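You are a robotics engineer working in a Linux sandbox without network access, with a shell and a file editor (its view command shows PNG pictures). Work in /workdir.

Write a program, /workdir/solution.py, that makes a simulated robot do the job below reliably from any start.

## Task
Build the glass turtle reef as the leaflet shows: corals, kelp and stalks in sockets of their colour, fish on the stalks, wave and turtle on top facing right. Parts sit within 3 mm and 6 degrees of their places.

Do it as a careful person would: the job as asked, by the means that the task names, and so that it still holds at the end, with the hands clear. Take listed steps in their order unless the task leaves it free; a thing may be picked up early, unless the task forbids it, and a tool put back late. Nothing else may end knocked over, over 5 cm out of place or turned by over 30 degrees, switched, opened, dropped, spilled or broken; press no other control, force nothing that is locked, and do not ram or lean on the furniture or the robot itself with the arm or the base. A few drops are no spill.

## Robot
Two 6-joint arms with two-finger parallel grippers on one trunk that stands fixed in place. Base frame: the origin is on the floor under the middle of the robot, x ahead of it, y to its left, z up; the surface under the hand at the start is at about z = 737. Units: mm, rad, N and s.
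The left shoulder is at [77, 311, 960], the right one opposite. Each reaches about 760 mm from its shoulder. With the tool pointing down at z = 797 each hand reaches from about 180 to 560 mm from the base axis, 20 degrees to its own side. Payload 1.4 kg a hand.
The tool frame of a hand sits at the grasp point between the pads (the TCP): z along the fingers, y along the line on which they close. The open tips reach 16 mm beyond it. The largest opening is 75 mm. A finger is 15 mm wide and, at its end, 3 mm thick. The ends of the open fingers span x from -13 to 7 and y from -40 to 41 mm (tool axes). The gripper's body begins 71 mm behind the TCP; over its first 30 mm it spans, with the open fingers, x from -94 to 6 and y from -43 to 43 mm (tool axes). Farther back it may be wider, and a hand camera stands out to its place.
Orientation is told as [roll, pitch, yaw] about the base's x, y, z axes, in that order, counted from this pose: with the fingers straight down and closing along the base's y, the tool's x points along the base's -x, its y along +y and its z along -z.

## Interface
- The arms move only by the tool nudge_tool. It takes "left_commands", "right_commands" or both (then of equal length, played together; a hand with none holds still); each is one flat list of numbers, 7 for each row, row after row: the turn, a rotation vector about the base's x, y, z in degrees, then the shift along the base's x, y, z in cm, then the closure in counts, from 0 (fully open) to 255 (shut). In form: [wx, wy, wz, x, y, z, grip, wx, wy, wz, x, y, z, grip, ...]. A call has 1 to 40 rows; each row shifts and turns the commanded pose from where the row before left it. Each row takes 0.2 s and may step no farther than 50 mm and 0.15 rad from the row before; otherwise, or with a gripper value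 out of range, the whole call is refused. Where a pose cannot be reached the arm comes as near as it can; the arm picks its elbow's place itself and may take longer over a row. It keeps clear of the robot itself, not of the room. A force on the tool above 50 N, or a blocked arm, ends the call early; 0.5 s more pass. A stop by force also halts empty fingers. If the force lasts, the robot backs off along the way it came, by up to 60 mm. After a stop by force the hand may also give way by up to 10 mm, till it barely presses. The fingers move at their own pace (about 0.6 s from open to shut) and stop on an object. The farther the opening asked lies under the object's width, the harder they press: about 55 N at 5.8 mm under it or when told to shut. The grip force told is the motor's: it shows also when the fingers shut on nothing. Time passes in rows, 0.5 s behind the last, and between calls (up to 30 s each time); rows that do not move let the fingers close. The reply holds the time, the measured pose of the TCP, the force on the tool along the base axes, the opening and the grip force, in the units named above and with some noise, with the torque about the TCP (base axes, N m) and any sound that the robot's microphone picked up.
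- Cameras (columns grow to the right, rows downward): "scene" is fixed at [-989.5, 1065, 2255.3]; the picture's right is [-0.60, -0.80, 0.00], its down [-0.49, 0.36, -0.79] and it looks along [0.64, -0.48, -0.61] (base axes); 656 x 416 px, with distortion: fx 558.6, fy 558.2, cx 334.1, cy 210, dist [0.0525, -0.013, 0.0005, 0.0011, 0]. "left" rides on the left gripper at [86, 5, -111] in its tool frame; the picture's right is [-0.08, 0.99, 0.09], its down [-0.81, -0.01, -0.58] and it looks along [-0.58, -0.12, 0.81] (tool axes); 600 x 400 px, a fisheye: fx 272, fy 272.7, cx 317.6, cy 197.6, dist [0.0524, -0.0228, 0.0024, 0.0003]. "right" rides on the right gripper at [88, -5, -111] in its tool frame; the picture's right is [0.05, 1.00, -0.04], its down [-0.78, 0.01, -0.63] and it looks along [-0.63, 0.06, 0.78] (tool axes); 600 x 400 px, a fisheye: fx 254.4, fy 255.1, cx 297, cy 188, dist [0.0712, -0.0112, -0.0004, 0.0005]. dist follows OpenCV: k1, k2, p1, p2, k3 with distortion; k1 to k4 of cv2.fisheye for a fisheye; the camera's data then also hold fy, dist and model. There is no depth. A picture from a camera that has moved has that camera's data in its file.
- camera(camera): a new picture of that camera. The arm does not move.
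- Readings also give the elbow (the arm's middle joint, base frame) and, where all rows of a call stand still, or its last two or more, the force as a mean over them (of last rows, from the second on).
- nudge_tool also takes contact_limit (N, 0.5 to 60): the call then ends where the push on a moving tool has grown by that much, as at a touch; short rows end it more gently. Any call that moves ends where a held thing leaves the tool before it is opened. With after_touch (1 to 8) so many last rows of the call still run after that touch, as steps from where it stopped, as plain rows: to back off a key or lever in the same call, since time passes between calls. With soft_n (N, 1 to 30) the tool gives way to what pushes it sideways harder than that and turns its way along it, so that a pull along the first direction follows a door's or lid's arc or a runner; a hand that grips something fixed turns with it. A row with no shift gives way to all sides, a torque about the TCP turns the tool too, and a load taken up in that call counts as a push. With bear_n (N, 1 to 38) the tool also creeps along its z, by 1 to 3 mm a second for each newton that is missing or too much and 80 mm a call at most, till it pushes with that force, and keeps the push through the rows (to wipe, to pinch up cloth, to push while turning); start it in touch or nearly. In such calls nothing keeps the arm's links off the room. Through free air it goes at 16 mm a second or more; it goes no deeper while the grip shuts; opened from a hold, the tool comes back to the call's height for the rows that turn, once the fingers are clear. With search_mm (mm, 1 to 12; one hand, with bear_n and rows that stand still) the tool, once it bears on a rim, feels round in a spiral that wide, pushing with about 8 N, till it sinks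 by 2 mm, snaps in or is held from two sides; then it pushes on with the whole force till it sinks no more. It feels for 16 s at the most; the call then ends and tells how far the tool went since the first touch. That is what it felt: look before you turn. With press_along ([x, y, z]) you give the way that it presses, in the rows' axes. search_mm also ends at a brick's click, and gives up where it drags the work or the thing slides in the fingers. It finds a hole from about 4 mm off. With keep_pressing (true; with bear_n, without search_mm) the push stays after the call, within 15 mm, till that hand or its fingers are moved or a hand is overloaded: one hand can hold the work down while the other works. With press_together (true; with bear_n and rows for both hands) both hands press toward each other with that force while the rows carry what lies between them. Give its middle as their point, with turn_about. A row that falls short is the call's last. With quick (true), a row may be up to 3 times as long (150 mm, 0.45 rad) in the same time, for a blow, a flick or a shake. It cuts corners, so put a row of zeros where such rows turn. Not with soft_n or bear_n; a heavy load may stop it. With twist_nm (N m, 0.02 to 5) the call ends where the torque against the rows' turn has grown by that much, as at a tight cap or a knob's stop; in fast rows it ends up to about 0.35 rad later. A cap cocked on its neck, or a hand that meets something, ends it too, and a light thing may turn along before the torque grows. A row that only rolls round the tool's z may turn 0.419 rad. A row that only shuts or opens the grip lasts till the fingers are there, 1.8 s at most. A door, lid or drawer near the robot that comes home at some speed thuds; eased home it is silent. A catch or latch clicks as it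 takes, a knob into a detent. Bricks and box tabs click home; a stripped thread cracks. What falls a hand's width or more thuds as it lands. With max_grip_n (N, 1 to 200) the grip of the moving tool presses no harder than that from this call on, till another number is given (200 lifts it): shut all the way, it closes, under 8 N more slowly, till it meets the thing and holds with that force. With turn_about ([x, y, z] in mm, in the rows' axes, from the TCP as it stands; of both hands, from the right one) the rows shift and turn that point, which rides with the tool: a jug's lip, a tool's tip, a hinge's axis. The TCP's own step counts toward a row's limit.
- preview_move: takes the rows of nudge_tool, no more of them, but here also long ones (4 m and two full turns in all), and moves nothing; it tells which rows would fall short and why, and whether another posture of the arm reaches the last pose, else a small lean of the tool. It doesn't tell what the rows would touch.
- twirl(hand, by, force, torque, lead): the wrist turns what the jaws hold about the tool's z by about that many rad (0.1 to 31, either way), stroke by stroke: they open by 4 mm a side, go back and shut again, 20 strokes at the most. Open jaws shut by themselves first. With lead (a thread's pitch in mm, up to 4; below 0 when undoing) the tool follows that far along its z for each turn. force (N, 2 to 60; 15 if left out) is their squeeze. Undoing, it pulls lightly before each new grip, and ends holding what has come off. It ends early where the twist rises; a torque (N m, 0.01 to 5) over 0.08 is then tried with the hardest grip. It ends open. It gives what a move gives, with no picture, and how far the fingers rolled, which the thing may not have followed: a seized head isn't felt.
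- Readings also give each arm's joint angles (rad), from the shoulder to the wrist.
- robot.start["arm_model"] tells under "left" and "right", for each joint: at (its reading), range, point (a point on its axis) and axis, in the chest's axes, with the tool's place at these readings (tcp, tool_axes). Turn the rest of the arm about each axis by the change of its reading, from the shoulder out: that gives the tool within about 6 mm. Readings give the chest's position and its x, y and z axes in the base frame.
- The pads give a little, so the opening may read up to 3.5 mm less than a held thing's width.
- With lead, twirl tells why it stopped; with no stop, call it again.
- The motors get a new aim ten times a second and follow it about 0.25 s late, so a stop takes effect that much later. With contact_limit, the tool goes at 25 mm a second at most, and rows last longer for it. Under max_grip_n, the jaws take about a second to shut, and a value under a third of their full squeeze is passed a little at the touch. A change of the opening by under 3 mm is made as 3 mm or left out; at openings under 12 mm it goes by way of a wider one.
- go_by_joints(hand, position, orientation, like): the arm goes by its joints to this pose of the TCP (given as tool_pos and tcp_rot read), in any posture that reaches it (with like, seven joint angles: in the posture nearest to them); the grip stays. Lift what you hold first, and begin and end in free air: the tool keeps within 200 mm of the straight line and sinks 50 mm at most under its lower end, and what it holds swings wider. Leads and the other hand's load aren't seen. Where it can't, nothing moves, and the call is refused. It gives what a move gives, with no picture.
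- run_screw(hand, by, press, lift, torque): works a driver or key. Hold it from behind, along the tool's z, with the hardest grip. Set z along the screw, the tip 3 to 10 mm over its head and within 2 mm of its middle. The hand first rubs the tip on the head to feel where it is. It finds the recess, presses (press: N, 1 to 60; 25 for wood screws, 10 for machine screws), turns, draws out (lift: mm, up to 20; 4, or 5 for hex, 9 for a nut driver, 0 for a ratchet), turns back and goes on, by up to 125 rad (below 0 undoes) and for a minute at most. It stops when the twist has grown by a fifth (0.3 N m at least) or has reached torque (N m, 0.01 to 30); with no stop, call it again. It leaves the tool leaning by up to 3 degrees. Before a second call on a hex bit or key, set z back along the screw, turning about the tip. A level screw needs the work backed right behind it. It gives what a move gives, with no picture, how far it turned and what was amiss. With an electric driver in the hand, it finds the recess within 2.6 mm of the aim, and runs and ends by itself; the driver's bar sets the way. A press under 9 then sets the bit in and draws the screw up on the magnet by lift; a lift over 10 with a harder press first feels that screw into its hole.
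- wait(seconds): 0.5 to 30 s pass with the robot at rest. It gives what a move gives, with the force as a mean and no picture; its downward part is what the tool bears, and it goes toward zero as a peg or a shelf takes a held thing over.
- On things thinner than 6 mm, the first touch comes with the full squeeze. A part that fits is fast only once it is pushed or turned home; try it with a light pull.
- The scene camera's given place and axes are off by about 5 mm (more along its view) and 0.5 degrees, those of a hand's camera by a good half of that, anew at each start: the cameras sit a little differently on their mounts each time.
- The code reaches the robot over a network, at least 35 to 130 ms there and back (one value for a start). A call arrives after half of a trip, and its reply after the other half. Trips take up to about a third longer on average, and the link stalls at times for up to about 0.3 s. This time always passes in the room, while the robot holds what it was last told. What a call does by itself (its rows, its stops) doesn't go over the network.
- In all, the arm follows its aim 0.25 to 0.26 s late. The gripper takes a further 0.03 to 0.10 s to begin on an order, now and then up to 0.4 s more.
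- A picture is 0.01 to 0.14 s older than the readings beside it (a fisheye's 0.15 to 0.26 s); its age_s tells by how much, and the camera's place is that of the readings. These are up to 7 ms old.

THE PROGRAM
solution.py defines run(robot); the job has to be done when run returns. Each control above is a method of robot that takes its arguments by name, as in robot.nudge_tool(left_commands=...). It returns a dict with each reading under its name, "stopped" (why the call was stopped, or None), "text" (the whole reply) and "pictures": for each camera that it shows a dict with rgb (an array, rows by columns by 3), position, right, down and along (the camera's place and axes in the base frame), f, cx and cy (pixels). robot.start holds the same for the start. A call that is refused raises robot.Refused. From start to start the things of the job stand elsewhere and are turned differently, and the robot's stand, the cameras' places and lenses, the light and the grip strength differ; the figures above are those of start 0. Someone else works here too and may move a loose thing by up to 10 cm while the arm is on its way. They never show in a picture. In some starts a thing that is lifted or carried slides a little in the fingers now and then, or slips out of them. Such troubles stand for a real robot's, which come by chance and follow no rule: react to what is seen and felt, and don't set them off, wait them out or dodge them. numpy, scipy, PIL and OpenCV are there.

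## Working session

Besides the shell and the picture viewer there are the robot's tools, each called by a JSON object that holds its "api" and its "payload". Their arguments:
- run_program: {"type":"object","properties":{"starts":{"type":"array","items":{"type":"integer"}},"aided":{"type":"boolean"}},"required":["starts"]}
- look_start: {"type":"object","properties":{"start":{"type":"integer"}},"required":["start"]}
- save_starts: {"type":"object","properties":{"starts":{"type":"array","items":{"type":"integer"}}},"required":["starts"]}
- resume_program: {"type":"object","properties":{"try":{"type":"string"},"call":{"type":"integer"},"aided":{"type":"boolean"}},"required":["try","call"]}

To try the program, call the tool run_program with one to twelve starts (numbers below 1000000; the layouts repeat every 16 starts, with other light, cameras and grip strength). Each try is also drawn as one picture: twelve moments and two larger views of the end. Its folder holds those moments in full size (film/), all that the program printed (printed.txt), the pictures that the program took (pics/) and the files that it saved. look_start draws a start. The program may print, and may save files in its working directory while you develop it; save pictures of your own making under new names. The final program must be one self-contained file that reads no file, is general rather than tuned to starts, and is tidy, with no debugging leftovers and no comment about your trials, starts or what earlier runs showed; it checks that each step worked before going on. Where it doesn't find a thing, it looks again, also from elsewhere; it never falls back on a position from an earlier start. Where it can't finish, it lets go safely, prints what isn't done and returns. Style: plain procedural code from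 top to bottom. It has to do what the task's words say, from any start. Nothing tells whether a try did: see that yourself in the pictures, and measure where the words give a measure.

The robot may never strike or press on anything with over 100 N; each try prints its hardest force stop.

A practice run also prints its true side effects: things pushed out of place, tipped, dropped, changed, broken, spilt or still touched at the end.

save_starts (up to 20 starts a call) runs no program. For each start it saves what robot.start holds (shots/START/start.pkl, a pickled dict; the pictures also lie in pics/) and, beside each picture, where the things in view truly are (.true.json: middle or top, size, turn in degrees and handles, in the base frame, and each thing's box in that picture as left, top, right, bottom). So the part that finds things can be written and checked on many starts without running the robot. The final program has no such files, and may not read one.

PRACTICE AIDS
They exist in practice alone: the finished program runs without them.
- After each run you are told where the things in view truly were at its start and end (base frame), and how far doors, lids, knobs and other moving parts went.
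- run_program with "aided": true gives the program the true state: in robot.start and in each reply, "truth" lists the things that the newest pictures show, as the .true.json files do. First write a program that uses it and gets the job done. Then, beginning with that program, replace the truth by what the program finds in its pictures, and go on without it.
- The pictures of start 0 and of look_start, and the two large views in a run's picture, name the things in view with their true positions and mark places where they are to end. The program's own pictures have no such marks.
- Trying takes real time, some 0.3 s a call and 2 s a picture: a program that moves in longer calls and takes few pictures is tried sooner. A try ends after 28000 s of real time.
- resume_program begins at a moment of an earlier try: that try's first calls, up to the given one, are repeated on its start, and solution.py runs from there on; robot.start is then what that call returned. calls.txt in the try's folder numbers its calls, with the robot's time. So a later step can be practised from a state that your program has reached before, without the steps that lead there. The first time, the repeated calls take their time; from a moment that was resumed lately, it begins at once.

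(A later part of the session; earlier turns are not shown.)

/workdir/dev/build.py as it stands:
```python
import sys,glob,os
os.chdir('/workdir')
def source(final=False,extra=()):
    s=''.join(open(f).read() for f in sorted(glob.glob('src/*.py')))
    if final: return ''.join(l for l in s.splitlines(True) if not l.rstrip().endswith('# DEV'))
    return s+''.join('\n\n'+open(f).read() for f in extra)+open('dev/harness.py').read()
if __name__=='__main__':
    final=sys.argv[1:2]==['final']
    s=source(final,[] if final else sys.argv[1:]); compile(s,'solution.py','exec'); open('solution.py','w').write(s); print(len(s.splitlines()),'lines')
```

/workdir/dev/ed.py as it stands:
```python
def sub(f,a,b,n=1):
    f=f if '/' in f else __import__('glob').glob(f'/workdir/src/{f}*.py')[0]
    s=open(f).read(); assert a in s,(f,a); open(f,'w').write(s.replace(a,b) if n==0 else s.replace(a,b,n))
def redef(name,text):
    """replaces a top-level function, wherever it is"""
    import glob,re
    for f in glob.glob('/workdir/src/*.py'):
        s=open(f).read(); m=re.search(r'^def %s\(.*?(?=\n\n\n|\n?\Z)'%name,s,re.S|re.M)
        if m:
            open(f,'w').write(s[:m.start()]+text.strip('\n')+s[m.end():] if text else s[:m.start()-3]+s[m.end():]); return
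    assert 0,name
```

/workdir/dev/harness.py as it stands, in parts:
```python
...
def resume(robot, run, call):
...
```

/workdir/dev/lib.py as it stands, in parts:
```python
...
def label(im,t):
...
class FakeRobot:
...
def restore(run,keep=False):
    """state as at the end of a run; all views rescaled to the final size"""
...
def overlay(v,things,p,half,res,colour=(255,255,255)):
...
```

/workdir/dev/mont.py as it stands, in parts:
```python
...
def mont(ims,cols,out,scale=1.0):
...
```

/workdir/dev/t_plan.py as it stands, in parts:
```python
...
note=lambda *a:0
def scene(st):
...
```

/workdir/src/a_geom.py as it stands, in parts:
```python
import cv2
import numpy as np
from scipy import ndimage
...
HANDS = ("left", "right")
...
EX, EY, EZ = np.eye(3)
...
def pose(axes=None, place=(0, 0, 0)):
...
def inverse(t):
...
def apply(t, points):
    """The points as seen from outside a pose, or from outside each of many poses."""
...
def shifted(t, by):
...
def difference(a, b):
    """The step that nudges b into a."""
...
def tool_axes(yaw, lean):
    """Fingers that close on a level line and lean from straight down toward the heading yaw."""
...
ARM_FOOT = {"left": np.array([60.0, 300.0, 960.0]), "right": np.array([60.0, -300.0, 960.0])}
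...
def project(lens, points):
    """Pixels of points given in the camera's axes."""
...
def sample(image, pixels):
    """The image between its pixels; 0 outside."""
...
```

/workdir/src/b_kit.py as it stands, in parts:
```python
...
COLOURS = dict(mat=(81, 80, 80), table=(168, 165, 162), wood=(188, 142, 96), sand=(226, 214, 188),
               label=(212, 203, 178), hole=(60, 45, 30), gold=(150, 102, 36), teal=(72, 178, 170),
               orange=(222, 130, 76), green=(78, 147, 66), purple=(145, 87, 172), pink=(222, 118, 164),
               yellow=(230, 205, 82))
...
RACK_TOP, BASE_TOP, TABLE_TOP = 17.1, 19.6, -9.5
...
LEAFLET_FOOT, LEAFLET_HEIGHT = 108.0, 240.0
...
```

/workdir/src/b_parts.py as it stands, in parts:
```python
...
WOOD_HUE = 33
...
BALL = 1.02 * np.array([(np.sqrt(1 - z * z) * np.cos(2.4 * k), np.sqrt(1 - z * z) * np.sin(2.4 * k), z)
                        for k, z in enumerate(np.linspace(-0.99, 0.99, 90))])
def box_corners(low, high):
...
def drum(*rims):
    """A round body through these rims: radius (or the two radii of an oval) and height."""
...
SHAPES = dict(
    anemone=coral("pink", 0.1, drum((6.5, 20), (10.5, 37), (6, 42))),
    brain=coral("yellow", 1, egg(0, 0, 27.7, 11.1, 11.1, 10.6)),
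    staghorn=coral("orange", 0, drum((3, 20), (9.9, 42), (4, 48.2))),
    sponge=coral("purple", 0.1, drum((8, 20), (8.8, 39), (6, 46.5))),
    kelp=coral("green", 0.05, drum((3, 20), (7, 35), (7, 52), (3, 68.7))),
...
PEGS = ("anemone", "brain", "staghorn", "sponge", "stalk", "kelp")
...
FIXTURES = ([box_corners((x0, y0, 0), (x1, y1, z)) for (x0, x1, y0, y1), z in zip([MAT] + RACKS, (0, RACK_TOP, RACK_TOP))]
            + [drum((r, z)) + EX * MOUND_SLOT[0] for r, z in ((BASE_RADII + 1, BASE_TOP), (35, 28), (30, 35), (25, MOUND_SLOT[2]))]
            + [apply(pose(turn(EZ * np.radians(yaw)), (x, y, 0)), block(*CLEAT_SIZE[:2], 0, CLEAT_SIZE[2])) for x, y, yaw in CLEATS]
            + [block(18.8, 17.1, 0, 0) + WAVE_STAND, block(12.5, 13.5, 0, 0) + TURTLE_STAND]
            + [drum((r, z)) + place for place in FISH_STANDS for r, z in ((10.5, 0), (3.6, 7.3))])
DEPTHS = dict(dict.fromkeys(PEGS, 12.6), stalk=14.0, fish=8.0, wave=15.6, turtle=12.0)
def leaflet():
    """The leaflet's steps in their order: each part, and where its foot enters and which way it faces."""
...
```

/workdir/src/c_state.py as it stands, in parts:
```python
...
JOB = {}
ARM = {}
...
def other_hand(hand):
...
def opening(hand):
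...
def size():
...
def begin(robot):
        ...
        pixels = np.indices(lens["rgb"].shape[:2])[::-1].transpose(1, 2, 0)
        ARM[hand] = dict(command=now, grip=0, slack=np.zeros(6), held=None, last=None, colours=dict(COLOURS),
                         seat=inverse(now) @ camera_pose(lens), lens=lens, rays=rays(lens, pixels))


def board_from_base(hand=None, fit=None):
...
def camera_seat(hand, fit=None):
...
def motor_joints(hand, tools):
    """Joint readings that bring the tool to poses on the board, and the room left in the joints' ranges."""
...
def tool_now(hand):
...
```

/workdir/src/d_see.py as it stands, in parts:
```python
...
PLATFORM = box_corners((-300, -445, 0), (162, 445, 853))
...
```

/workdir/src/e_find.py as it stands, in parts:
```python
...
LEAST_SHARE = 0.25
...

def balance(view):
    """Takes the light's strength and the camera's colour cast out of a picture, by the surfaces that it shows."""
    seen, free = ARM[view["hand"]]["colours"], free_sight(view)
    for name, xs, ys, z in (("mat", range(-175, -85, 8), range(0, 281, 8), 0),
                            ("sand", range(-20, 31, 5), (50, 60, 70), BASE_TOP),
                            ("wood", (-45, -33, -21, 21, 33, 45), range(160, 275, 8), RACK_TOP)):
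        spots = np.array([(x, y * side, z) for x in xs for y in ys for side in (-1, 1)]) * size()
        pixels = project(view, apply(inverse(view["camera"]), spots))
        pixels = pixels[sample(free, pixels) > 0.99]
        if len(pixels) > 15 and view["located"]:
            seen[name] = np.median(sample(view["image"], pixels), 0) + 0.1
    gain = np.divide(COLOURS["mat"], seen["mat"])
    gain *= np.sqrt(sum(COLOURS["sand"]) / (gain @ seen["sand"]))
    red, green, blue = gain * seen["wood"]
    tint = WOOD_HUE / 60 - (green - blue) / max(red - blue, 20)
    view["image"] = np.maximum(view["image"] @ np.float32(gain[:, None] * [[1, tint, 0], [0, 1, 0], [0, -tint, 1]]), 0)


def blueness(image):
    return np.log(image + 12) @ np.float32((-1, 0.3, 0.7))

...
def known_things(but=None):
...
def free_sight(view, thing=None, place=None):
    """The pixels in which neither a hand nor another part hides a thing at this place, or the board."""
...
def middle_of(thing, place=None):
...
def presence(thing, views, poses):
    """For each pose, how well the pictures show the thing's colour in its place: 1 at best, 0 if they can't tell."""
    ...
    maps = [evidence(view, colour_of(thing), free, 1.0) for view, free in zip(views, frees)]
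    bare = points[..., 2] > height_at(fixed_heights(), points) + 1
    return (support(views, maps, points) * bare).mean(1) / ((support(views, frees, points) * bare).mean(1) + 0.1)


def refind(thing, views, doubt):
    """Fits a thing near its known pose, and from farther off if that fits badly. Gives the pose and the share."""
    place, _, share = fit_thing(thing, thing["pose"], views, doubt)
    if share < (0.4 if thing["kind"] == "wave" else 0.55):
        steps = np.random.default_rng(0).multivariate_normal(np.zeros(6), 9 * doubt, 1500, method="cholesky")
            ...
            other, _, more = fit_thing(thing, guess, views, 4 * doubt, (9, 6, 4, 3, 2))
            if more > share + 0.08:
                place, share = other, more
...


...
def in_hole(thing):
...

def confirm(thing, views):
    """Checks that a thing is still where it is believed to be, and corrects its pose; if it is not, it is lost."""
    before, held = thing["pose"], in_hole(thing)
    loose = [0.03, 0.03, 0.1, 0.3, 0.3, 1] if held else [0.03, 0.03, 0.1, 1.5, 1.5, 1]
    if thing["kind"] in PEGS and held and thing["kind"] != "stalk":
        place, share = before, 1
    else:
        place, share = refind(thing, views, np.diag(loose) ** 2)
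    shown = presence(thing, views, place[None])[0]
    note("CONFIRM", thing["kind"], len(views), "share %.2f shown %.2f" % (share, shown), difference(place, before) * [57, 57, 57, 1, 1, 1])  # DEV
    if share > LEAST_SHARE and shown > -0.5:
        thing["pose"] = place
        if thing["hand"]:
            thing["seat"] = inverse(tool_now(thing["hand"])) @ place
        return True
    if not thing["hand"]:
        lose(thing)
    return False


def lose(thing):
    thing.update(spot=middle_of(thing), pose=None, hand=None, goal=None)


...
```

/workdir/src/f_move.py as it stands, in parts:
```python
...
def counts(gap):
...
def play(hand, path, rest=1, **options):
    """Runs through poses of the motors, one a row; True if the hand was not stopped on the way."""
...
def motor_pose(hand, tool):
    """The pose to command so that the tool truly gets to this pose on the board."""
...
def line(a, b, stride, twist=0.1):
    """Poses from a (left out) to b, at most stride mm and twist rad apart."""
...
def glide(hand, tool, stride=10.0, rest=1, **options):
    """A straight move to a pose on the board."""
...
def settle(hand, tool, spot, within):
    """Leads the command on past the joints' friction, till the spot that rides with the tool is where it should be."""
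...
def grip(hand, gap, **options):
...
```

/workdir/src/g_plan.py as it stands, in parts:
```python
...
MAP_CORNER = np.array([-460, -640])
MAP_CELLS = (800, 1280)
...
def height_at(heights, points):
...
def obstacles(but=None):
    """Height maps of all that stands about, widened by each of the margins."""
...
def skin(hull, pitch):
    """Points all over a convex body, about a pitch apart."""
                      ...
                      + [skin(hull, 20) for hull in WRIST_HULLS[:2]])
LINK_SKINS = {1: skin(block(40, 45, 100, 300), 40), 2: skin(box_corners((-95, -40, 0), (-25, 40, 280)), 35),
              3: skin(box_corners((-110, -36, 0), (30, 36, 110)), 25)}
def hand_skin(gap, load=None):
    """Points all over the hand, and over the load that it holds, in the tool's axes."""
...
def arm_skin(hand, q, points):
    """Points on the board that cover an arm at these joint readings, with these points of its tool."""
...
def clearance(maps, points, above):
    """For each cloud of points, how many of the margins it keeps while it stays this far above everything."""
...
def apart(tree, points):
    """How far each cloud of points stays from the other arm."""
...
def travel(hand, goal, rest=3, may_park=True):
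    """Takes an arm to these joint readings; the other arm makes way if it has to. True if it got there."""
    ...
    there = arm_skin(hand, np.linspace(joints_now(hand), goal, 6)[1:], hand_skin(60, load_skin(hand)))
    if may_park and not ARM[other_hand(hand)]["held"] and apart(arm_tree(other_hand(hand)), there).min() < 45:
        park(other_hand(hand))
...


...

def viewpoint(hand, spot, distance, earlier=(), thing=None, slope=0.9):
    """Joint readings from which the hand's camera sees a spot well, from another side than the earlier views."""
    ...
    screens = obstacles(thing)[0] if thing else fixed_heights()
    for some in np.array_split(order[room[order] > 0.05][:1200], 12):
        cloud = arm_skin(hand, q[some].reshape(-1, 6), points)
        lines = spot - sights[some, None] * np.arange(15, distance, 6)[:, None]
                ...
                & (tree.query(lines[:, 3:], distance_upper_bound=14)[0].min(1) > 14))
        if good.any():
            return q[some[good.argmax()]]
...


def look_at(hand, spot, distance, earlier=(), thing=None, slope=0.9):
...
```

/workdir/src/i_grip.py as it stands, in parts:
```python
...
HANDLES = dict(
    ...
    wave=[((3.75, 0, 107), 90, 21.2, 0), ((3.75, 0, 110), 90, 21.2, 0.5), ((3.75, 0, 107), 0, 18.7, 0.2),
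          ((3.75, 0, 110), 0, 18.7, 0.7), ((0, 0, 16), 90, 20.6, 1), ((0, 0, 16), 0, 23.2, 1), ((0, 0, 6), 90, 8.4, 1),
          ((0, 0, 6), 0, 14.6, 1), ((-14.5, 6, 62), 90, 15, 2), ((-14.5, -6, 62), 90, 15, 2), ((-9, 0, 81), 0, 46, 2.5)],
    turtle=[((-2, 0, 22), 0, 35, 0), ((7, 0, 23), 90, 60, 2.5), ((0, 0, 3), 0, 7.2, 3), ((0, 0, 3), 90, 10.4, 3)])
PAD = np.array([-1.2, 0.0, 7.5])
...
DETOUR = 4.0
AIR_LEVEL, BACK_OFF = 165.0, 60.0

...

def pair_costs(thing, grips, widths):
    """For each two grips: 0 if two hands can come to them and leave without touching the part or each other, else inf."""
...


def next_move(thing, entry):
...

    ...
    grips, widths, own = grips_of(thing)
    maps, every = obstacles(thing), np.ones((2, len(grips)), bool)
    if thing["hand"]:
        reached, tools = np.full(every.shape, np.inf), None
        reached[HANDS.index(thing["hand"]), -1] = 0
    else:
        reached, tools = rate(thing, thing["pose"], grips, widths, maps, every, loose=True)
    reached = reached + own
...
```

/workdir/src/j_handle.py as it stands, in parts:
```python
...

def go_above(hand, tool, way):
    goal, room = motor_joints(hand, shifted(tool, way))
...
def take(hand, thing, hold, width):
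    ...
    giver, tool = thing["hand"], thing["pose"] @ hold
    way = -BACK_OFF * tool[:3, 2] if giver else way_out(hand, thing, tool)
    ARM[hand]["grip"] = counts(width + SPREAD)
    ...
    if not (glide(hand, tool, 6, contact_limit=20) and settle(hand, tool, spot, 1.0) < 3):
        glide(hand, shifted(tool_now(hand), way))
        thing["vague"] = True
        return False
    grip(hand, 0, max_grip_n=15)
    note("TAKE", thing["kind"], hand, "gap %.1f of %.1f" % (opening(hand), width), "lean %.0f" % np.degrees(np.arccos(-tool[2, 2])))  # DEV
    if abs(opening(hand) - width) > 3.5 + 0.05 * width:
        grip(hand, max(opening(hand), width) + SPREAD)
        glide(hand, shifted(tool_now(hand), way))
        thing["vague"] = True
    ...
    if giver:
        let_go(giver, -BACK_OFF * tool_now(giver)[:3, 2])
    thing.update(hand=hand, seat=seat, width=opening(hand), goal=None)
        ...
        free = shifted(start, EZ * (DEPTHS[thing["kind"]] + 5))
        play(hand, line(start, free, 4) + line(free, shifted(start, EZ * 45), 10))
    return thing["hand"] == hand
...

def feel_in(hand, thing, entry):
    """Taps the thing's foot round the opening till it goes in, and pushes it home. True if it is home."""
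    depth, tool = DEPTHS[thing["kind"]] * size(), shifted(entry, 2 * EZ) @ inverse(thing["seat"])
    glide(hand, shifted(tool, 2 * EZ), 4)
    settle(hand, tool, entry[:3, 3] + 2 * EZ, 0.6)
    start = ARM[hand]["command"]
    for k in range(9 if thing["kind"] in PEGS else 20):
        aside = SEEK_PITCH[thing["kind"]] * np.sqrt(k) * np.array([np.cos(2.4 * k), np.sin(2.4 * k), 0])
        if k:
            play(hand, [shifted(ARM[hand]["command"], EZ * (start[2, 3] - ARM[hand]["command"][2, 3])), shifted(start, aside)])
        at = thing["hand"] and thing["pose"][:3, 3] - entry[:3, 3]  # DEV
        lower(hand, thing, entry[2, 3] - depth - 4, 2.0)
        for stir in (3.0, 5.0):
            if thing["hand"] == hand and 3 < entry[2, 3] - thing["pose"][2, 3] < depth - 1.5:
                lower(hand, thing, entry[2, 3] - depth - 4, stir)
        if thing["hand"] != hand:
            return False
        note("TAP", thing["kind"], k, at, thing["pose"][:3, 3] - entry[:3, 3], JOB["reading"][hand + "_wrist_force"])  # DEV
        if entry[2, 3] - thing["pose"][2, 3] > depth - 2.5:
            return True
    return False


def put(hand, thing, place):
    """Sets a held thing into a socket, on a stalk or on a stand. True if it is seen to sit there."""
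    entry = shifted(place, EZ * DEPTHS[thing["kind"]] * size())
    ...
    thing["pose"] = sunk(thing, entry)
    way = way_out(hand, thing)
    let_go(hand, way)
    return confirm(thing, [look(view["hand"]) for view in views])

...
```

```bash
cd /workdir; cat > dev/show.py <<'E'
# usage: show.py run kind half res call call ... (views with the outline of the nearest thing of that kind as believed after the call)
exec(open('dev/lib.py').read())
args=sys.argv[1:]; ims=[]
for a in ' '.join(args).split(' + '):
    run,kind,half,*calls=a.split(); half=float(half); R=restore('runs/'+run,True); V=R['views']
    for c in calls:
        i=min(range(len(V)),key=lambda i:abs(V[i]['call']-int(c.rstrip('n')))); v=V[i]
        if ',' in kind: p=np.array(eval(kind),float); ts=[t for t in v['things'] if t['pose'] is not None and np.linalg.norm(middle_of(t)-p)<half]
        else:
            ts=[min([t for t in v['things'] if t['kind']==kind and t['pose'] is not None],key=lambda t:(not t['hand'])*1e3+min(np.linalg.norm(middle_of(t)-x[:3,3]) for x in (v['tool'],v['other']['tool'])))]; p=middle_of(ts[0])
        ims.append(label(overlay(v,[] if c[-1]=='n' else ts,p,half,125/half)[:250,:250],'%d%s %s'%(v['call'],v['hand'][0],(v['camera'][:3,3]-p).round().astype(int))))
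mont(ims,min(len(ims),5),'tmp/m.png')
E
python3 dev/show.py 016_start18 wave 70 63 79 100 + 016_start18 5,0,40 25 63n 79n + 016_start19 anemone 30 50 56 53 61 86 + 016_start19 brain 35 101 110 113 116 + 016_start19 stalk 60 119; sed -n '/TAKE anemone/,/HELD/p' runs/016_start19/notes.txt | cut -c1-200
```

```text
[45] TAKE anemone left gap 20.3 of 20.2 lean 0
[46]  move left 3 at [ -0.79 215.58  42.11] lag [-0.15  0.94 -0.69] 0.1 F [0.0, 0.2, -0.1] gap 20.1 39.8  
[47]  move left 9 at [ -0.98 215.71  84.71] lag [-0.05  0.54  1.61] 0.2 F [1.2, -0.5, -0.2] gap 20.1 39.8  
[47] PLAN 0 anemone 0.0 [ -0.26 215.71  47.1 ] [None, None, True, array([-48.28, -49.38,   7.02])]
[47] route right 0 3.1 31 [5 5]
[48]  move right 31 at [-182.   -543.45  303.11] lag [-0.04 -1.51 -0.27] 0.3 F [0.1, -0.9, 1.4] gap 34.6 0.1  
[48] route left 1 3.0 30 [5 5]
[49]  move left 33 at [-46.64 -48.94  71.27] lag [-0.44  0.4  -1.96] 0.2 F [-0.7, -0.5, 0.3] gap 20.1 39.8  
[50] look left 391/457  [ 0.09  0.12 -0.07 -0.94  0.65 -0.61] 
[50] HELD anemone 1 share 0.41 [-19.33  30.08  16.88  -9.18  -8.45   3.08]
```

View /workdir/tmp/m.png

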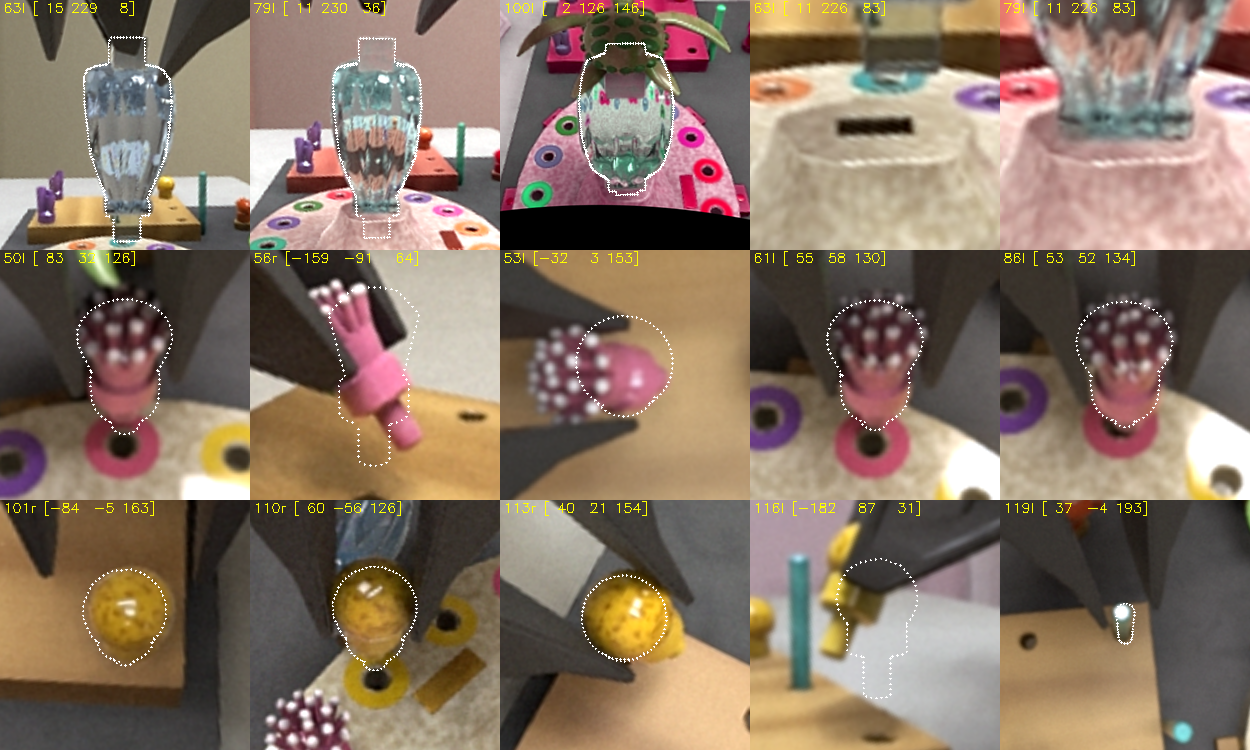

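```bash
cd /workdir; cat >> dev/lib.py <<'E'
def at(run,call):
    """state at a checkpoint"""
    resume(FakeRobot(None),run,call)
E
cat > dev/t4.py <<'E'
exec(open('dev/lib.py').read())
R=restore('runs/016_start19',True)
for h in HANDS:
  print(h)
  for view in [v for v in R['views'] if v['hand']==h and v['located']][:32:2]:
    JOB['things']=view['things']; free=free_sight(view); out=[]
    for name, xs, ys, z in (("mat", range(-175, -85, 8), range(0, 281, 8), 0),("sand", range(-20, 31, 5), (50, 60, 70), BASE_TOP),("wood", (-45, -33, -21, 21, 33, 45), range(160, 275, 8), RACK_TOP)):
        spots = np.array([(x, y * side, z) for x in xs for y in ys for side in (-1, 1)]) * size()
        pixels = project(view, apply(inverse(view["camera"]), spots)); pixels = pixels[sample(free, pixels) > 0.99]
        c=np.median(sample(view['rgb'].astype(np.float32),pixels),0) if len(pixels)>5 else np.ones(3)
        out.append('%3d: %3d %.2f %.2f'%(len(pixels),c[1],c[0]/c[1],c[2]/c[1]))
    c=view['rgb'].reshape(-1,3).mean(0)
    print('%3d'%view['call'],' | '.join(out),'| all %3d %.2f %.2f'%(c[1],c[0]/c[1],c[2]/c[1]))
E
python3 dev/t4.py; grep -A3 "^\[128\] PLAN" runs/016_start19/notes.txt | head -4 | cut -c1-100; grep -B6 -m1 "^\[128\] PLAN" runs/016_start19/notes.txt | cut -c1-120
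```

```text
left
  3 589:  87 1.03 0.97 |  66: 223 1.06 0.83 | 171: 135 1.31 0.61 | all 117 1.11 0.89
  9 366:  71 1.07 0.95 |  33: 206 1.06 0.84 |  79:  94 1.36 0.58 | all  89 1.09 0.87
 13 741:  74 1.03 0.95 |  61: 201 1.06 0.83 |  90: 136 1.30 0.58 | all  84 1.09 0.85
 27 289:  74 1.04 0.97 |  36: 190 1.08 0.83 | 143: 126 1.31 0.61 | all  96 1.12 0.88
 31 315:  82 1.03 0.97 |  33: 202 1.06 0.83 |  73: 126 1.29 0.62 | all  85 1.09 0.86
 50 364:  61 1.02 0.95 |  64: 163 1.08 0.83 |  90: 131 1.29 0.58 | all  95 1.09 0.83
 61 266:  62 1.02 0.96 |  46: 151 1.06 0.82 |  78: 123 1.29 0.58 | all  95 1.08 0.85
 98 302:  62 1.03 0.96 |  54: 165 1.06 0.82 |  72: 125 1.30 0.58 | all  98 1.08 0.86
119 388:  60 1.02 0.97 |  66: 193 1.06 0.83 |  90: 122 1.29 0.65 | all  89 1.10 0.83
128 276:  68 1.02 0.95 |  33: 202 1.06 0.83 |  73: 127 1.32 0.59 | all 101 1.07 0.85
138 288:  69 1.04 0.94 |  66: 185 1.07 0.83 |  43: 114 1.27 0.63 | all  99 1.08 0.87
151   1:   1 1.00 1.00 |  66: 196 1.07 0.83 | 128: 118 1.32 0.58 | all 112 1.11 0.85
161 530:  74 1.04 0.96 |  36: 192 1.07 0.83 | 135: 126 1.29 0.59 | all  95 1.10 0.87
165 372:  76 1.03 0.95 |  36: 206 1.06 0.83 |  80: 102 1.33 0.61 | all  84 1.10 0.85
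179 543:  72 1.04 0.96 |  60: 191 1.07 0.83 | 157: 122 1.31 0.58 | all  94 1.11 0.87
183 631:  67 1.02 0.96 |   9: 208 1.05 0.84 | 113: 134 1.29 0.58 | all  72 1.11 0.89
right
  4 776:  67 1.03 0.96 |  66: 189 1.06 0.83 | 180: 111 1.33 0.63 | all  91 1.12 0.90
 18 482:  78 1.02 0.95 |  32: 198 1.06 0.83 | 116: 123 1.34 0.65 | all  96 1.11 0.89
 22 489:  64 1.00 0.95 |  66: 180 1.07 0.83 |  90: 119 1.37 0.60 | all  74 1.08 0.88
 36 329:  71 1.03 0.96 |   7: 186 1.05 0.83 |  88: 119 1.33 0.63 | all  86 1.11 0.87
 40 552:  74 1.03 0.96 |  33: 216 1.06 0.83 |  90: 133 1.35 0.59 | all  74 1.11 0.86
101 340:  81 1.02 0.97 |  66: 205 1.06 0.83 |  49: 132 1.33 0.62 | all  96 1.10 0.87
113 246:  85 1.02 0.97 |   0:   1 1.00 1.00 |  90: 147 1.27 0.67 | all  91 1.12 0.84
126 542:  56 1.03 0.98 |  41: 187 1.06 0.84 |  38: 104 1.36 0.64 | all  84 1.10 0.89
158 222:  75 1.02 0.95 |  66: 181 1.07 0.83 |  76: 100 1.37 0.60 | all  71 1.12 0.86
172 237:  64 1.03 0.97 |  33: 196 1.07 0.84 |  70: 101 1.38 0.61 | all 105 1.09 0.87
176 604:  66 1.02 0.97 |   6: 184 1.07 0.82 |  83:  95 1.38 0.63 | all  78 1.09 0.86
190 248:  59 1.02 0.98 |  33: 165 1.08 0.82 |  58:  92 1.41 0.60 | all  97 1.09 0.85
194 302:  78 1.02 0.97 |  66: 193 1.06 0.84 |  42: 124 1.35 0.60 | all  93 1.07 0.87
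208 139:  57 1.03 0.97 |  50: 175 1.07 0.83 |  85: 103 1.38 0.61 | all 106 1.09 0.86
212 296:  58 1.01 0.97 |  66: 178 1.07 0.83 |  70: 117 1.36 0.59 | all  69 1.08 0.88
[128] PLAN 10 stalk 0.4 [ -66.34 -165.85    3.12] ['left', 7.236999613032559, None, '']
[128] route left 89 inf None [5 5]
[128] PLAN 10 stalk 0.4 [ -66.34 -165.85    3.12] ['left', 7.236999613032559, None, '']
[128] route left 89 inf None [5 5]
[124] route right 0 1.0 10 [5 5]
[125]  move right 13 at [-107.12 -219.02  105.82] lag [0.24 1.22 1.98] 0.5 F [1.5, 0.2, -0.6] gap 21.7 40.5  
[126] look right 324/413  [-0.06 -0.03 -0.12  0.51  0.41 -0.07] 
[126] route left 0 2.2 22 [5 5]
[127]  move left 25 at [-115.15 -121.49  109.47] lag [1.24 0.31 2.22] 0.6 F [1.8, -0.2, -1.1] gap 16.9 0.1  
[128] look left 287/403  [ 0.   -0.07  0.09  0.85 -0.29 -0.33] 
[128] PLAN 10 stalk 0.4 [ -66.34 -165.85    3.12] ['left', 7.236999613032559, None, '']
```

```bash
cd /workdir; cat > dev/t4.py <<'E'
exec(open('dev/lib.py').read())
R=restore('runs/016_start19',True); v=[v for v in R['views'] if v['call']==119][0]
P=np.array([(-66,-165,z) for z in (20,30,40,50,58,65)]); print(sample(v['image'],project(v,apply(inverse(v['camera']),P))))
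for run,call,spot in (('016_start19',50,(-48.3,-49.4,31.6)),('016_start19',110,(-56.5,-17.2,31.6))):
    at(run,call); thing=[t for t in JOB['things'] if t['hand']][0]; hand=other_hand(thing['hand']); spot=np.array(spot)
    thing['seat']=inverse(tool_now(thing['hand']))@pose(None,spot); earlier=[dict(camera=tool_now(thing['hand'])@camera_seat(thing['hand']))]
    src=build.source().split('def viewpoint')[1].split('\ndef ')[0].replace("        if good.any():","        print(len(some),(clearance(maps[-1:], cloud, 20) > 0).sum(),(apart(tree, cloud) > 50).sum(),(clearance([screens], lines, 0) > 0).sum(),(tree.query(lines[:, 3:], distance_upper_bound=14)[0].min(1) > 14).sum(),(room>.05).sum(),ranges[some].mean())\n        if good.any():")
    exec('def f'+src); print(f(hand,spot,140,earlier,thing,.5))
E
python3 dev/t4.py | awk 'NR<7 || NR%3==1'
```

```text
[[ 95.56  94.45  72.08]
 [102.46 105.43  82.42]
 [110.61 116.2   91.86]
 [130.56 150.9  141.11]
 [248.76 263.16 271.92]
 [278.82 286.79 297.15]]
100 20 0 100 78 4782 141.8539485002448
100 27 0 98 69 4782 146.36775454427064
100 29 0 98 66 4782 149.50160445456456
100 21 0 99 69 4782 152.49137863449118
None
100 26 0 97 59 4742 144.14810699537807
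100 19 0 97 58 4742 147.34695148915128
100 23 0 93 57 4742 151.49874423422548
100 26 1 93 64 4742 156.65806730529638
```

```bash
cd /workdir; cat > dev/t4.py <<'E'
__name__='x'; exec(open('dev/t_plan.py').read())
for st in (17,21,22,29,30):
    scene(st); JOB['things']=known_things(); t=[t for t in JOB['things'] if t['kind']=='wave'][0]
    for o,(k,e) in zip(JOB['things'],leaflet()):
        if o['kind'] in PEGS+('fish',): o['pose']=sunk(o,pose(e[:3,:3],e[:3,3]*size()))
    grips,widths,own=grips_of(t); every=np.ones((2,len(grips)),bool)
    c,_=rate(t,t['pose'],grips,widths,obstacles(t),every,True); B=inverse(board_from_base())
    print(st%16,t['pose'][2,:3],'foot',apply(B@t['pose'],[0,0,0]),'top',apply(B@t['pose'],[0,0,110]),'curl',apply(B@t['pose'],[35,0,80]))
    print('  ',[(h,g//48,g%48//24,g%24*15-180,round(c[h,g],1)) for h,g in np.argwhere(np.isfinite(c))][:30])
    pc=pair_costs(t,grips,widths)
print(np.isfinite(pc).sum(1).reshape(-1,24)//10)
E
python3 dev/t4.py
```

```text
1 [-0.16  0.98  0.11] foot [308.82  25.23 770.37] top [249.87 117.31 782.43] curl [236.51  74.06 773.71]
   []
5 [-0.21  0.93  0.29] foot [179.19 -64.75 752.58] top [284.24 -72.05 784.36] curl [260.18 -36.15 768.33]
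   []
6 [-0.26  0.92  0.28] foot [147.55  -2.85 736.11] top [247.52  31.24 766.86] curl [211.9   54.68 749.34]
   []
13 [-0.81  0.36  0.46] foot [163.92 130.67 753.8 ] top [181.53  34.69 804.57] curl [193.46  48.94 762.39]
   []
14 [-0.15  0.98  0.12] foot [220.54 -82.17 762.74] top [305.87 -14.01 775.95] curl [261.5   -5.17 767.09]
   []
[[0 0 0 0 0 0 0 0 0 0 0 9 9 9 0 0 0 0 0 0 0 0 0 0]
 [0 0 0 0 0 0 0 0 0 0 0 9 9 9 0 0 0 0 0 0 0 0 0 0]
 [0 0 0 0 0 0 0 0 0 8 9 9 9 9 9 9 8 7 6 0 0 0 0 0]
 [0 0 0 0 0 0 0 0 0 8 9 9 9 9 9 9 8 7 6 0 0 0 0 0]
 [0 0 0 0 0 0 0 0 0 0 9 9 9 9 8 8 0 0 6 4 0 0 0 0]
 [0 0 0 0 0 0 0 0 7 7 8 8 9 9 0 0 8 8 0 0 0 0 0 0]
 [0 0 0 0 0 0 0 0 0 0 9 9 9 9 9 8 7 7 6 5 0 0 0 0]
 [0 0 0 0 0 0 0 0 7 8 8 9 9 9 9 9 8 8 7 0 0 0 0 0]
 [9 9 9 9 8 8 8 4 0 0 0 0 0 0 0 0 0 0 0 0 8 8 8 9]
 [9 9 9 9 8 8 7 3 0 0 0 0 0 0 0 0 0 0 0 0 8 8 8 9]
 [8 9 8 8 8 7 7 5 0 0 0 0 0 0 0 0 0 0 0 0 7 7 8 8]
 [9 8 8 8 7 7 6 4 0 0 0 0 0 0 0 0 0 0 6 7 8 8 8 8]
 [9 9 0 0 0 8 0 0 0 0 0 0 0 0 0 0 0 0 0 0 0 8 9 9]
 [9 9 0 0 0 8 0 0 0 0 0 0 0 0 0 0 0 0 0 0 0 8 8 9]
 [8 9 8 8 8 8 0 0 0 0 0 0 0 0 0 0 0 0 0 0 0 8 8 8]
 [9 8 8 8 8 7 0 0 0 0 0 0 0 0 0 0 0 0 0 0 0 8 8 9]
 [0 0 0 0 0 0 0 5 0 0 0 0 0 0 0 0 0 0 0 0 0 0 0 0]
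 [0 0 0 0 0 0 0 0 0 0 0 0 0 0 0 0 0 0 0 0 4 0 0 0]
 [0 0 0 0 0 0 0 0 0 0 0 0 0 0 0 0 0 0 0 0 4 0 0 0]
 [0 0 0 0 0 0 0 5 0 0 0 0 0 0 0 0 0 0 0 0 0 0 0 0]
 [0 4 0 3 1 0 3 5 6 7 7 7 7 7 7 7 7 6 6 8 4 4 4 5]
 [0 0 4 4 4 5 7 6 6 7 7 7 7 7 7 7 6 6 5 1 0 2 4 0]]
```

```bash
cd /workdir; python3 - <<'E'
exec(open('dev/ed.py').read())
sub('a_geom','import cv2\n','from functools import cache\n\nimport cv2\n')
redef('stamp','''
def stamp(heights, hull):
    """Raises the map to the top of a convex body."""
    low = np.clip(np.floor(hull[:, :2].min(0)).astype(int) - MAP_CORNER, 0, MAP_CELLS)
    high = np.clip(np.ceil(hull[:, :2].max(0)).astype(int) - MAP_CORNER + 1, 0, MAP_CELLS)
    faces = ConvexHull(np.r_[hull, hull - 100 * EZ], qhull_options="QJ").equations
    faces = faces[faces[:, 2] > -1e-3].astype(np.float32)
    cells = np.moveaxis(np.mgrid[low[0]:high[0], low[1]:high[1]], 0, -1).astype(np.float32) + np.float32(MAP_CORNER)
    top = ((0.3 - cells @ faces[:, :2].T - faces[:, 3]) / np.maximum(faces[:, 2], 1e-5)).min(-1)
    window = heights[low[0]:high[0], low[1]:high[1]]
    np.maximum(window, top, out=window)
''')
redef('fixed_heights','''
@cache
def heights_for(board):
    heights = np.empty(MAP_CELLS, np.float32)
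    ahead = np.arange(MAP_CELLS[0])[:, None] + MAP_CORNER[0] - LEAFLET_FOOT * board[4]
    heights[:] = TABLE_TOP + np.clip(ahead * np.tan(np.radians(60)), 0, LEAFLET_HEIGHT)
    for hull in FIXTURES:
        stamp(heights, hull * board[4])
    for hull in [PLATFORM] + [drum((60, 50)) + foot for foot in ARM_FOOT.values()]:
        stamp(heights, apply(board_from_base(None, np.array(board)), hull))
    return heights


def fixed_heights():
    """The table, the leaflet, the board and the robot's own platform."""
    grain = np.array([3, 20, 3, 0.01, 0.004])
    return heights_for(tuple(np.round(JOB["fit"][:5] / grain) * grain)).copy()
''')
sub('a_geom','import cache','import lru_cache'); sub('g_plan','@cache','@lru_cache(4)')
redef('grips_of','''
@lru_cache(32)
def free_grips(kind, scale):
    """The grips on a kind of part in which the open hand does not touch it: pose, width and cost."""
    rows, peg = [], kind in PEGS
    hulls = [ConvexHull(piece["hull"] * scale) for piece in SHAPES[kind]]
    for middle, heading, width, cost in HANDLES[kind]:
        points = hand_skin(width * scale + SPREAD - 4)
        for flip in (0,) if peg else (0, 180):
            for lean in np.radians(np.arange(-90, 90.1, 7.5) if peg else np.arange(-180, 180, 15)):
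                axes = tool_axes(np.radians(heading + flip), lean)
                hold = pose(axes, np.array(middle) * scale - axes @ PAD)
                cloud, gap = apply(hold, points), 2.0
                for hull in hulls:
                    near = cloud[((cloud > hull.min_bound - 2) & (cloud < hull.max_bound + 2)).all(1)]
                    gap = (near @ hull.equations[:, :3].T + hull.equations[:, 3]).max(1).min(initial=gap)
                if gap > 0:
                    rows.append((hold, width * scale, cost + 0.6 * abs(np.sin(2 * lean)) + 0.5 * (2 - gap)))
    return rows


def grips_of(thing):
    """A part's grips, their widths and their costs. If it is held, the last is the grip that it is held by."""
    rows = free_grips(thing["kind"], round(size(), 2))
    if thing["hand"]:
        rows = rows + [(inverse(thing["seat"]), opening(thing["hand"]), 0)]
    return tuple(np.array(column) for column in zip(*rows))
''')
redef('rate','''
def rate(thing, place, grips, widths, maps, loose=False):
    """For each hand and grip on the thing at this place, what speaks against it, and the tool's best pose."""
    tools = place @ spun(thing, grips)
    aloft = middle_of(thing, place)[2] > AIR_LEVEL
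    costs, poses = np.full((2,) + tools.shape[:2], np.inf), np.array([tools, tools])
    for h, hand in enumerate(HANDS):
        q, room = motor_joints(hand, np.array([tools, shifted(tools, -BACK_OFF * tools[..., :3, 2]),
                                               shifted(tools, EZ * 30)]))
        q, room = q[0], room.min(0)
        for width in np.unique(widths):
            some = (room > 0.01) & (widths == width)[:, None]
            if not some.any():
                continue
            cloud, rise = arm_skin(hand, q[some], hand_skin(width + SPREAD, CAMERA_SWEEP)), np.zeros(some.sum())
            if loose:
                most = np.clip(apply(tools[some], [PAD])[:, 0, 2] - cloud[..., 2].min(1) - 2, 0, 7)
                rise = np.clip((height_at(maps[0], cloud) + 0.8 - cloud[..., 2]).max(1), 0, most)
                cloud[..., 2] += rise[:, None]
            costs[h][some] = (TIGHTNESS[clearance(maps, cloud, 25 if aloft else 0.7)] + 0.2 * rise
                              + 100 * np.maximum(0.2 - room[some], 0) ** 2 + (not aloft) * 2 * tools[some, 2, 1] ** 2)
            poses[h][some, 2, 3] += rise
    return costs.min(2), np.take_along_axis(poses, costs.argmin(2)[..., None, None, None], 2)[:, :, 0]
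''')
redef('pair_costs','''
def pair_costs(grips, widths):
    """What speaks against two hands taking each two of the grips at once; inf if they would touch."""
    reaches = (apply(hold, hand_skin(width + SPREAD)) @ BALL.T for hold, width in zip(grips, widths))
    spans = np.array([(reach.min(0), reach.max(0)) for reach in reaches])
    gaps = np.array([(spans[:, 0] - high).max(1) for high in spans[:, 1]])
    crossed = (abs(grips[:, :3, 1] @ grips[:, :3, 1].T) < 0.3) & (np.maximum.outer(widths, widths) > 30)
    gaps = np.maximum(gaps, gaps.T) + 10 * crossed
    return np.where(gaps > 4, 8 / np.maximum(gaps, 4), np.inf)
''')
sub('i_grip','pair_costs(thing, grips','pair_costs(grips'); sub('i_grip',', maps, every',', maps',0)
sub('i_grip','maps, every = obstacles(thing), np.ones((2, len(grips)), bool)','maps = obstacles(thing)'); sub('i_grip','every.shape','(2, len(grips))',0)
sub('i_grip','''((0, 0, 16), 90, 20.6, 1), ((0, 0, 16), 0, 23.2, 1), ((0, 0, 6), 90, 8.4, 1),
          ((0, 0, 6), 0, 14.6, 1), ((-14.5, 6, 62), 90, 15, 2), ((-14.5, -6, 62), 90, 15, 2), ((-9, 0, 81), 0, 46, 2.5)]''','''((0, 0, 15), 90, 20.6, 1), ((0, 0, 15), 0, 23.6, 1), ((0, 0, 6), 90, 8.4, 1),
          ((0, 0, 6), 0, 14.6, 1), ((-13, 7, 60), 90, 19, 2), ((-13, -7, 60), 90, 19, 2), ((-9, 0, 81), 0, 46, 2.5)]''')
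sub('i_grip','165.0, 60.0','165.0, 45.0')
sub('g_plan','LINK_SKINS =','CAMERA_SWEEP = skin(box_corners((70, -20, -175), (102, 20, -130)), 12)\nLINK_SKINS =')
sub('g_plan','''    for some in np.array_split(order[room[order] > 0.05][:1200], 12):
''','''    order = order[room[order] > 0.05]
    rough = apply(tools[order], points[::25])
    order = order[(clearance(maps[-1:], rough, 20) > 0) & (apart(tree, rough) > 50)]
    for some in np.array_split(order, len(order) // 60 + 1):
''')
sub('g_plan','if may_park and not ARM[other_hand(hand)]["held"] and apart(','if may_park and apart(')
# balance
redef('balance','''
def balance(view):
    """Takes the light's strength and the camera's colour cast out of a picture, by the surfaces that it has shown."""
    history, free, light = ARM[view["hand"]]["colours"], free_sight(view), [1.0]
    for name, xs, ys, z in (("mat", range(-175, -85, 12), range(0, 281, 16), 0),
                            ("sand", range(-20, 31, 5), (50, 60, 70), BASE_TOP),
                            ("wood", (-45, -33, -21, 21, 33, 45), range(160, 275, 12), RACK_TOP)):
        spots = np.array([(x, y * side, z) for x in xs for y in ys for side in (-1, 1)]) * size()
        pixels = project(view, apply(inverse(view["camera"]), spots))
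        pixels = pixels[sample(free, pixels) > 0.99]
        if len(pixels) > 25 and view["located"]:
            history[name].append(np.median(sample(view["image"], pixels), 0) + 0.1)
            light.append(history[name][-1].sum() / np.median(history[name], 0).sum())
    seen = {name: np.median(history[name] or [COLOURS[name]], 0) for name in history}
    gain = np.divide(COLOURS["mat"], seen["mat"])
    gain *= np.sqrt(sum(COLOURS["sand"]) / (gain @ seen["sand"])) / np.clip(np.median(light), 0.7, 1.4)
    red, green, blue = gain * seen["wood"]
    tint = WOOD_HUE / 60 - (green - blue) / max(red - blue, 20)
    view["image"] = np.maximum(view["image"] @ np.float32(gain[:, None] * [[1, tint, 0], [0, 1, 0], [0, -tint, 1]]), 0)
''')
sub('e_find','''    seen = {name: np.median(history[name] or [COLOURS[name]], 0) for name in history}
''','''    seen = {}
    for name in history:
        colours = np.array(history[name] or [COLOURS[name]])
        seen[name] = np.median(colours / colours[:, 1:2], 0) * np.median(colours[:, 1])
''')
sub('c_state','colours=dict(COLOURS)','colours=dict(mat=[], sand=[], wood=[])')
sub('e_find','if share < (0.4 if thing["kind"] == "wave" else 0.55):','if len(views) > 1 and share < (0.3 if thing["kind"] == "wave" else 0.45):')
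sub('e_find','if more > share + 0.08:','if more > share + 0.1:')
redef('confirm','''
def confirm(thing, views):
    """Checks that a thing is still where it is believed to be, and corrects its pose; if it is not, it is lost."""
    before, held = thing["pose"], in_hole(thing)
    loose = [0.03, 0.03, 0.1, 0.3, 0.3, 1] if held else [0.03, 0.03, 0.1, 1.5, 1.5, 1]
    for last in (False, True):
        if thing["kind"] in PEGS and held and thing["kind"] != "stalk":
            place, share = before, 0.5 + presence(thing, views, before[None])[0] / 2
        else:
            place, share = refind(thing, views, np.diag(loose) ** 2)
        note("CONFIRM", thing["kind"], len(views), "share %.2f" % share, difference(place, before) * [57, 57, 57, 1, 1, 1])  # DEV
        if share > LEAST_SHARE:
            thing["pose"] = place
            if thing["hand"]:
                thing["seat"] = inverse(tool_now(thing["hand"])) @ place
            return True
        helper = other_hand(views[0]["hand"])
        if not last and not ARM[helper]["held"]:
            views = views + look_at(helper, middle_of(thing), 150, views, thing, 0.6)
    if not thing["hand"]:
        lose(thing)
    return False
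''')
redef('let_go','''
def draw_back(hand):
    """Opens the fingers a little and draws the hand back along them."""
    thing, ARM[hand]["held"] = ARM[hand]["held"], None
    if thing and thing["hand"] == hand:
        thing["hand"] = None
    if ARM[hand]["grip"] == counts(0):
        grip(hand, max(opening(hand) + SPREAD, 17))
    glide(hand, shifted(tool_now(hand), -BACK_OFF * tool_now(hand)[:3, 2]), 7, 3)
''')
redef('way_out','')
redef('go_above','''
def go_near(hand, tool, way, may_park=True):
    goal, room = motor_joints(hand, shifted(tool, way))
    return room > -0.01 and travel(hand, goal, may_park=may_park)
''')
sub('j_handle','go_above(','go_near(',0)
sub('j_handle','way = -BACK_OFF * tool[:3, 2] if giver else way_out(hand, thing, tool)','way = -BACK_OFF * tool[:3, 2]')
sub('j_handle','go_near(hand, tool, way) or','go_near(hand, tool, way, not giver) or')
sub('j_handle','''        glide(hand, shifted(tool_now(hand), way))
        thing["vague"] = True
        return False
    grip(hand, 0, max_grip_n=15)''','''        draw_back(hand)
        thing["vague"] = True
        return False
    grip(hand, 0, max_grip_n=15)''')
sub('j_handle','''> 3.5 + 0.05 * width:
        grip(hand, max(opening(hand), width) + SPREAD)
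        glide(hand, shifted(tool_now(hand), way))''','''> (7 if thing["kind"] == "wave" else 3.5):
        grip(hand, max(opening(hand), width) + SPREAD)
        draw_back(hand)''')
sub('j_handle','let_go(giver, -BACK_OFF * tool_now(giver)[:3, 2])','draw_back(giver)')
sub('j_handle','''    way = way_out(hand, thing)
    let_go(hand, way)
''','''    draw_back(hand)
''')
sub('j_handle','shifted(start, EZ * 45)','shifted(start, EZ * 32)')
redef('feel_in','''
def feel_in(hand, thing, entry):
    """Taps the thing's foot round the opening till it goes in, and pushes it home. True if it is home."""
    depth = DEPTHS[thing["kind"]] * size()
    for k in range(7 if thing["kind"] in PEGS else 12):
        aside = SEEK_PITCH[thing["kind"]] * np.sqrt(k) * np.array([np.cos(2.4 * k), np.sin(2.4 * k), 0]) + 2 * EZ
        tool = shifted(entry, aside) @ inverse(thing["seat"])
        if k:
            raised = shifted(ARM[hand]["command"], EZ * (motor_pose(hand, tool)[2, 3] + 2 - ARM[hand]["command"][2, 3]))
            play(hand, line(ARM[hand]["command"], raised, 4) + [shifted(motor_pose(hand, tool), z * EZ) for z in (2, 0)])
        else:
            glide(hand, tool, 3)
        settle(hand, tool, entry[:3, 3] + aside, 0.7)
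        at = thing["hand"] and thing["pose"][:3, 3] - entry[:3, 3]  # DEV
        lower(hand, thing, entry[2, 3] - depth - 4, 2.0)
        for stir in (3.0, 5.0):
            if thing["hand"] == hand and 3 < entry[2, 3] - thing["pose"][2, 3] < depth - 1.5:
                lower(hand, thing, entry[2, 3] - depth - 4, stir)
        if thing["hand"] != hand:
            return False
        note("TAP", thing["kind"], k, at, thing["pose"][:3, 3] - entry[:3, 3], JOB["reading"][hand + "_wrist_force"])  # DEV
        if entry[2, 3] - thing["pose"][2, 3] > depth - 2.5:
            return entry[2, 3] - thing["pose"][2, 3] < depth + 4
    return False
''')
E
python3 dev/t4.py | head -10 | cut -c1-420 | sed 's/np.[a-z]*64//g'; (python3 dev/t_plan.py 16 17 18 19 20 21 22 > tmp/a.txt 2>&1 & python3 dev/t_plan.py 24 25 26 27 28 29 30 > tmp/b.txt 2>&1; wait); cat tmp/a.txt tmp/b.txt
```

```text
0 18s  stag 3.1 L/45/w18 | fish 6.2 L/0/w14 put L/45/w14 | wave 8.5 R/105/w19 Lh/30/w21 | turt 1.0 L/30/w35
1 13s  fish 3.6 L/15/w14 | wave 7.9 R/105/w18 Lh/15/w20 | turt 1.0 R/30/w34
2 10s  wave 0.8 L/15/w18 | turt 0.9 R/30/w34
3 12s  fish 3.6 L/30/w14 | wave 7.8 R/105/w19 Lh/15/w21 | turt 1.0 L/30/w35
4 15s ['stalk'] brai 3.6 R/45/w21 | fish 6.1 R/0/w14 put L/-15/w14 | fish inf FAIL | wave 5.9 L/-180/w14 Rh/90/w20 | turt 1.0 L/30/w34
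5 13s  fish 3.3 R/15/w14 | wave 12.2 L/75/w20 Rh/-165/w20 Lh/75/w18 | turt 0.3 R/15/w34
6 14s ['stalk'] wave 12.0 L/75/w20 Rh/165/w23 Lh/75/w18 | turt 0.3 R/15/w34
8 15s  fish 7.9 R/0/w14 put R/45/w33 | fish 3.1 R/45/w33 | wave 1.4 R/45/w18 | turt 1.2 R/45/w35
9 12s  wave 11.2 L/120/w20 Rh/90/w18 | turt 0.6 L/15/w34
10 16s  fish 9.0 R/0/w15 put R/45/w35 | fish 6.2 L/0/w15 put R/45/w15 | wave 8.7 L/-90/w8 Rh/-45/w19 | turt 3.1 L/45/w63
11 18s ['stalk'] fish 6.1 L/0/w14 put L/30/w14 | fish 17.9 L/165/w14 Rh/15/w33 put R/0/w14 | wave 6.7 L/-105/w23 Rh/75/w21 | turt 0.3 R/15/w35
12 11s  fish 6.2 R/0/w14 put L/45/w14 | wave 0.9 L/30/w18 | turt 1.0 L/30/w35
13 15s  wave 15.8 R/-30/w21 Lh/-90/w24 Rh/15/w21 | turt 0.3 L/15/w35
14 13s  fish 3.0 R/-15/w14 | wave 8.9 R/90/w19 Lh/30/w21 | turt 0.3 R/15/w36Traceback (most recent call last):
  File "/workdir/dev/t4.py", line 7, in <module>
    c,_=rate(t,t['pose'],grips,widths,obstacles(t),every,True); B=inverse(board_from_base())
        ~~~~^^^^^^^^^^^^^^^^^^^^^^^^^^^^^^^^^^^^^^^^^^^^^^^^^^
TypeError: rate() takes from 5 to 6 positional arguments but 7 were given
```

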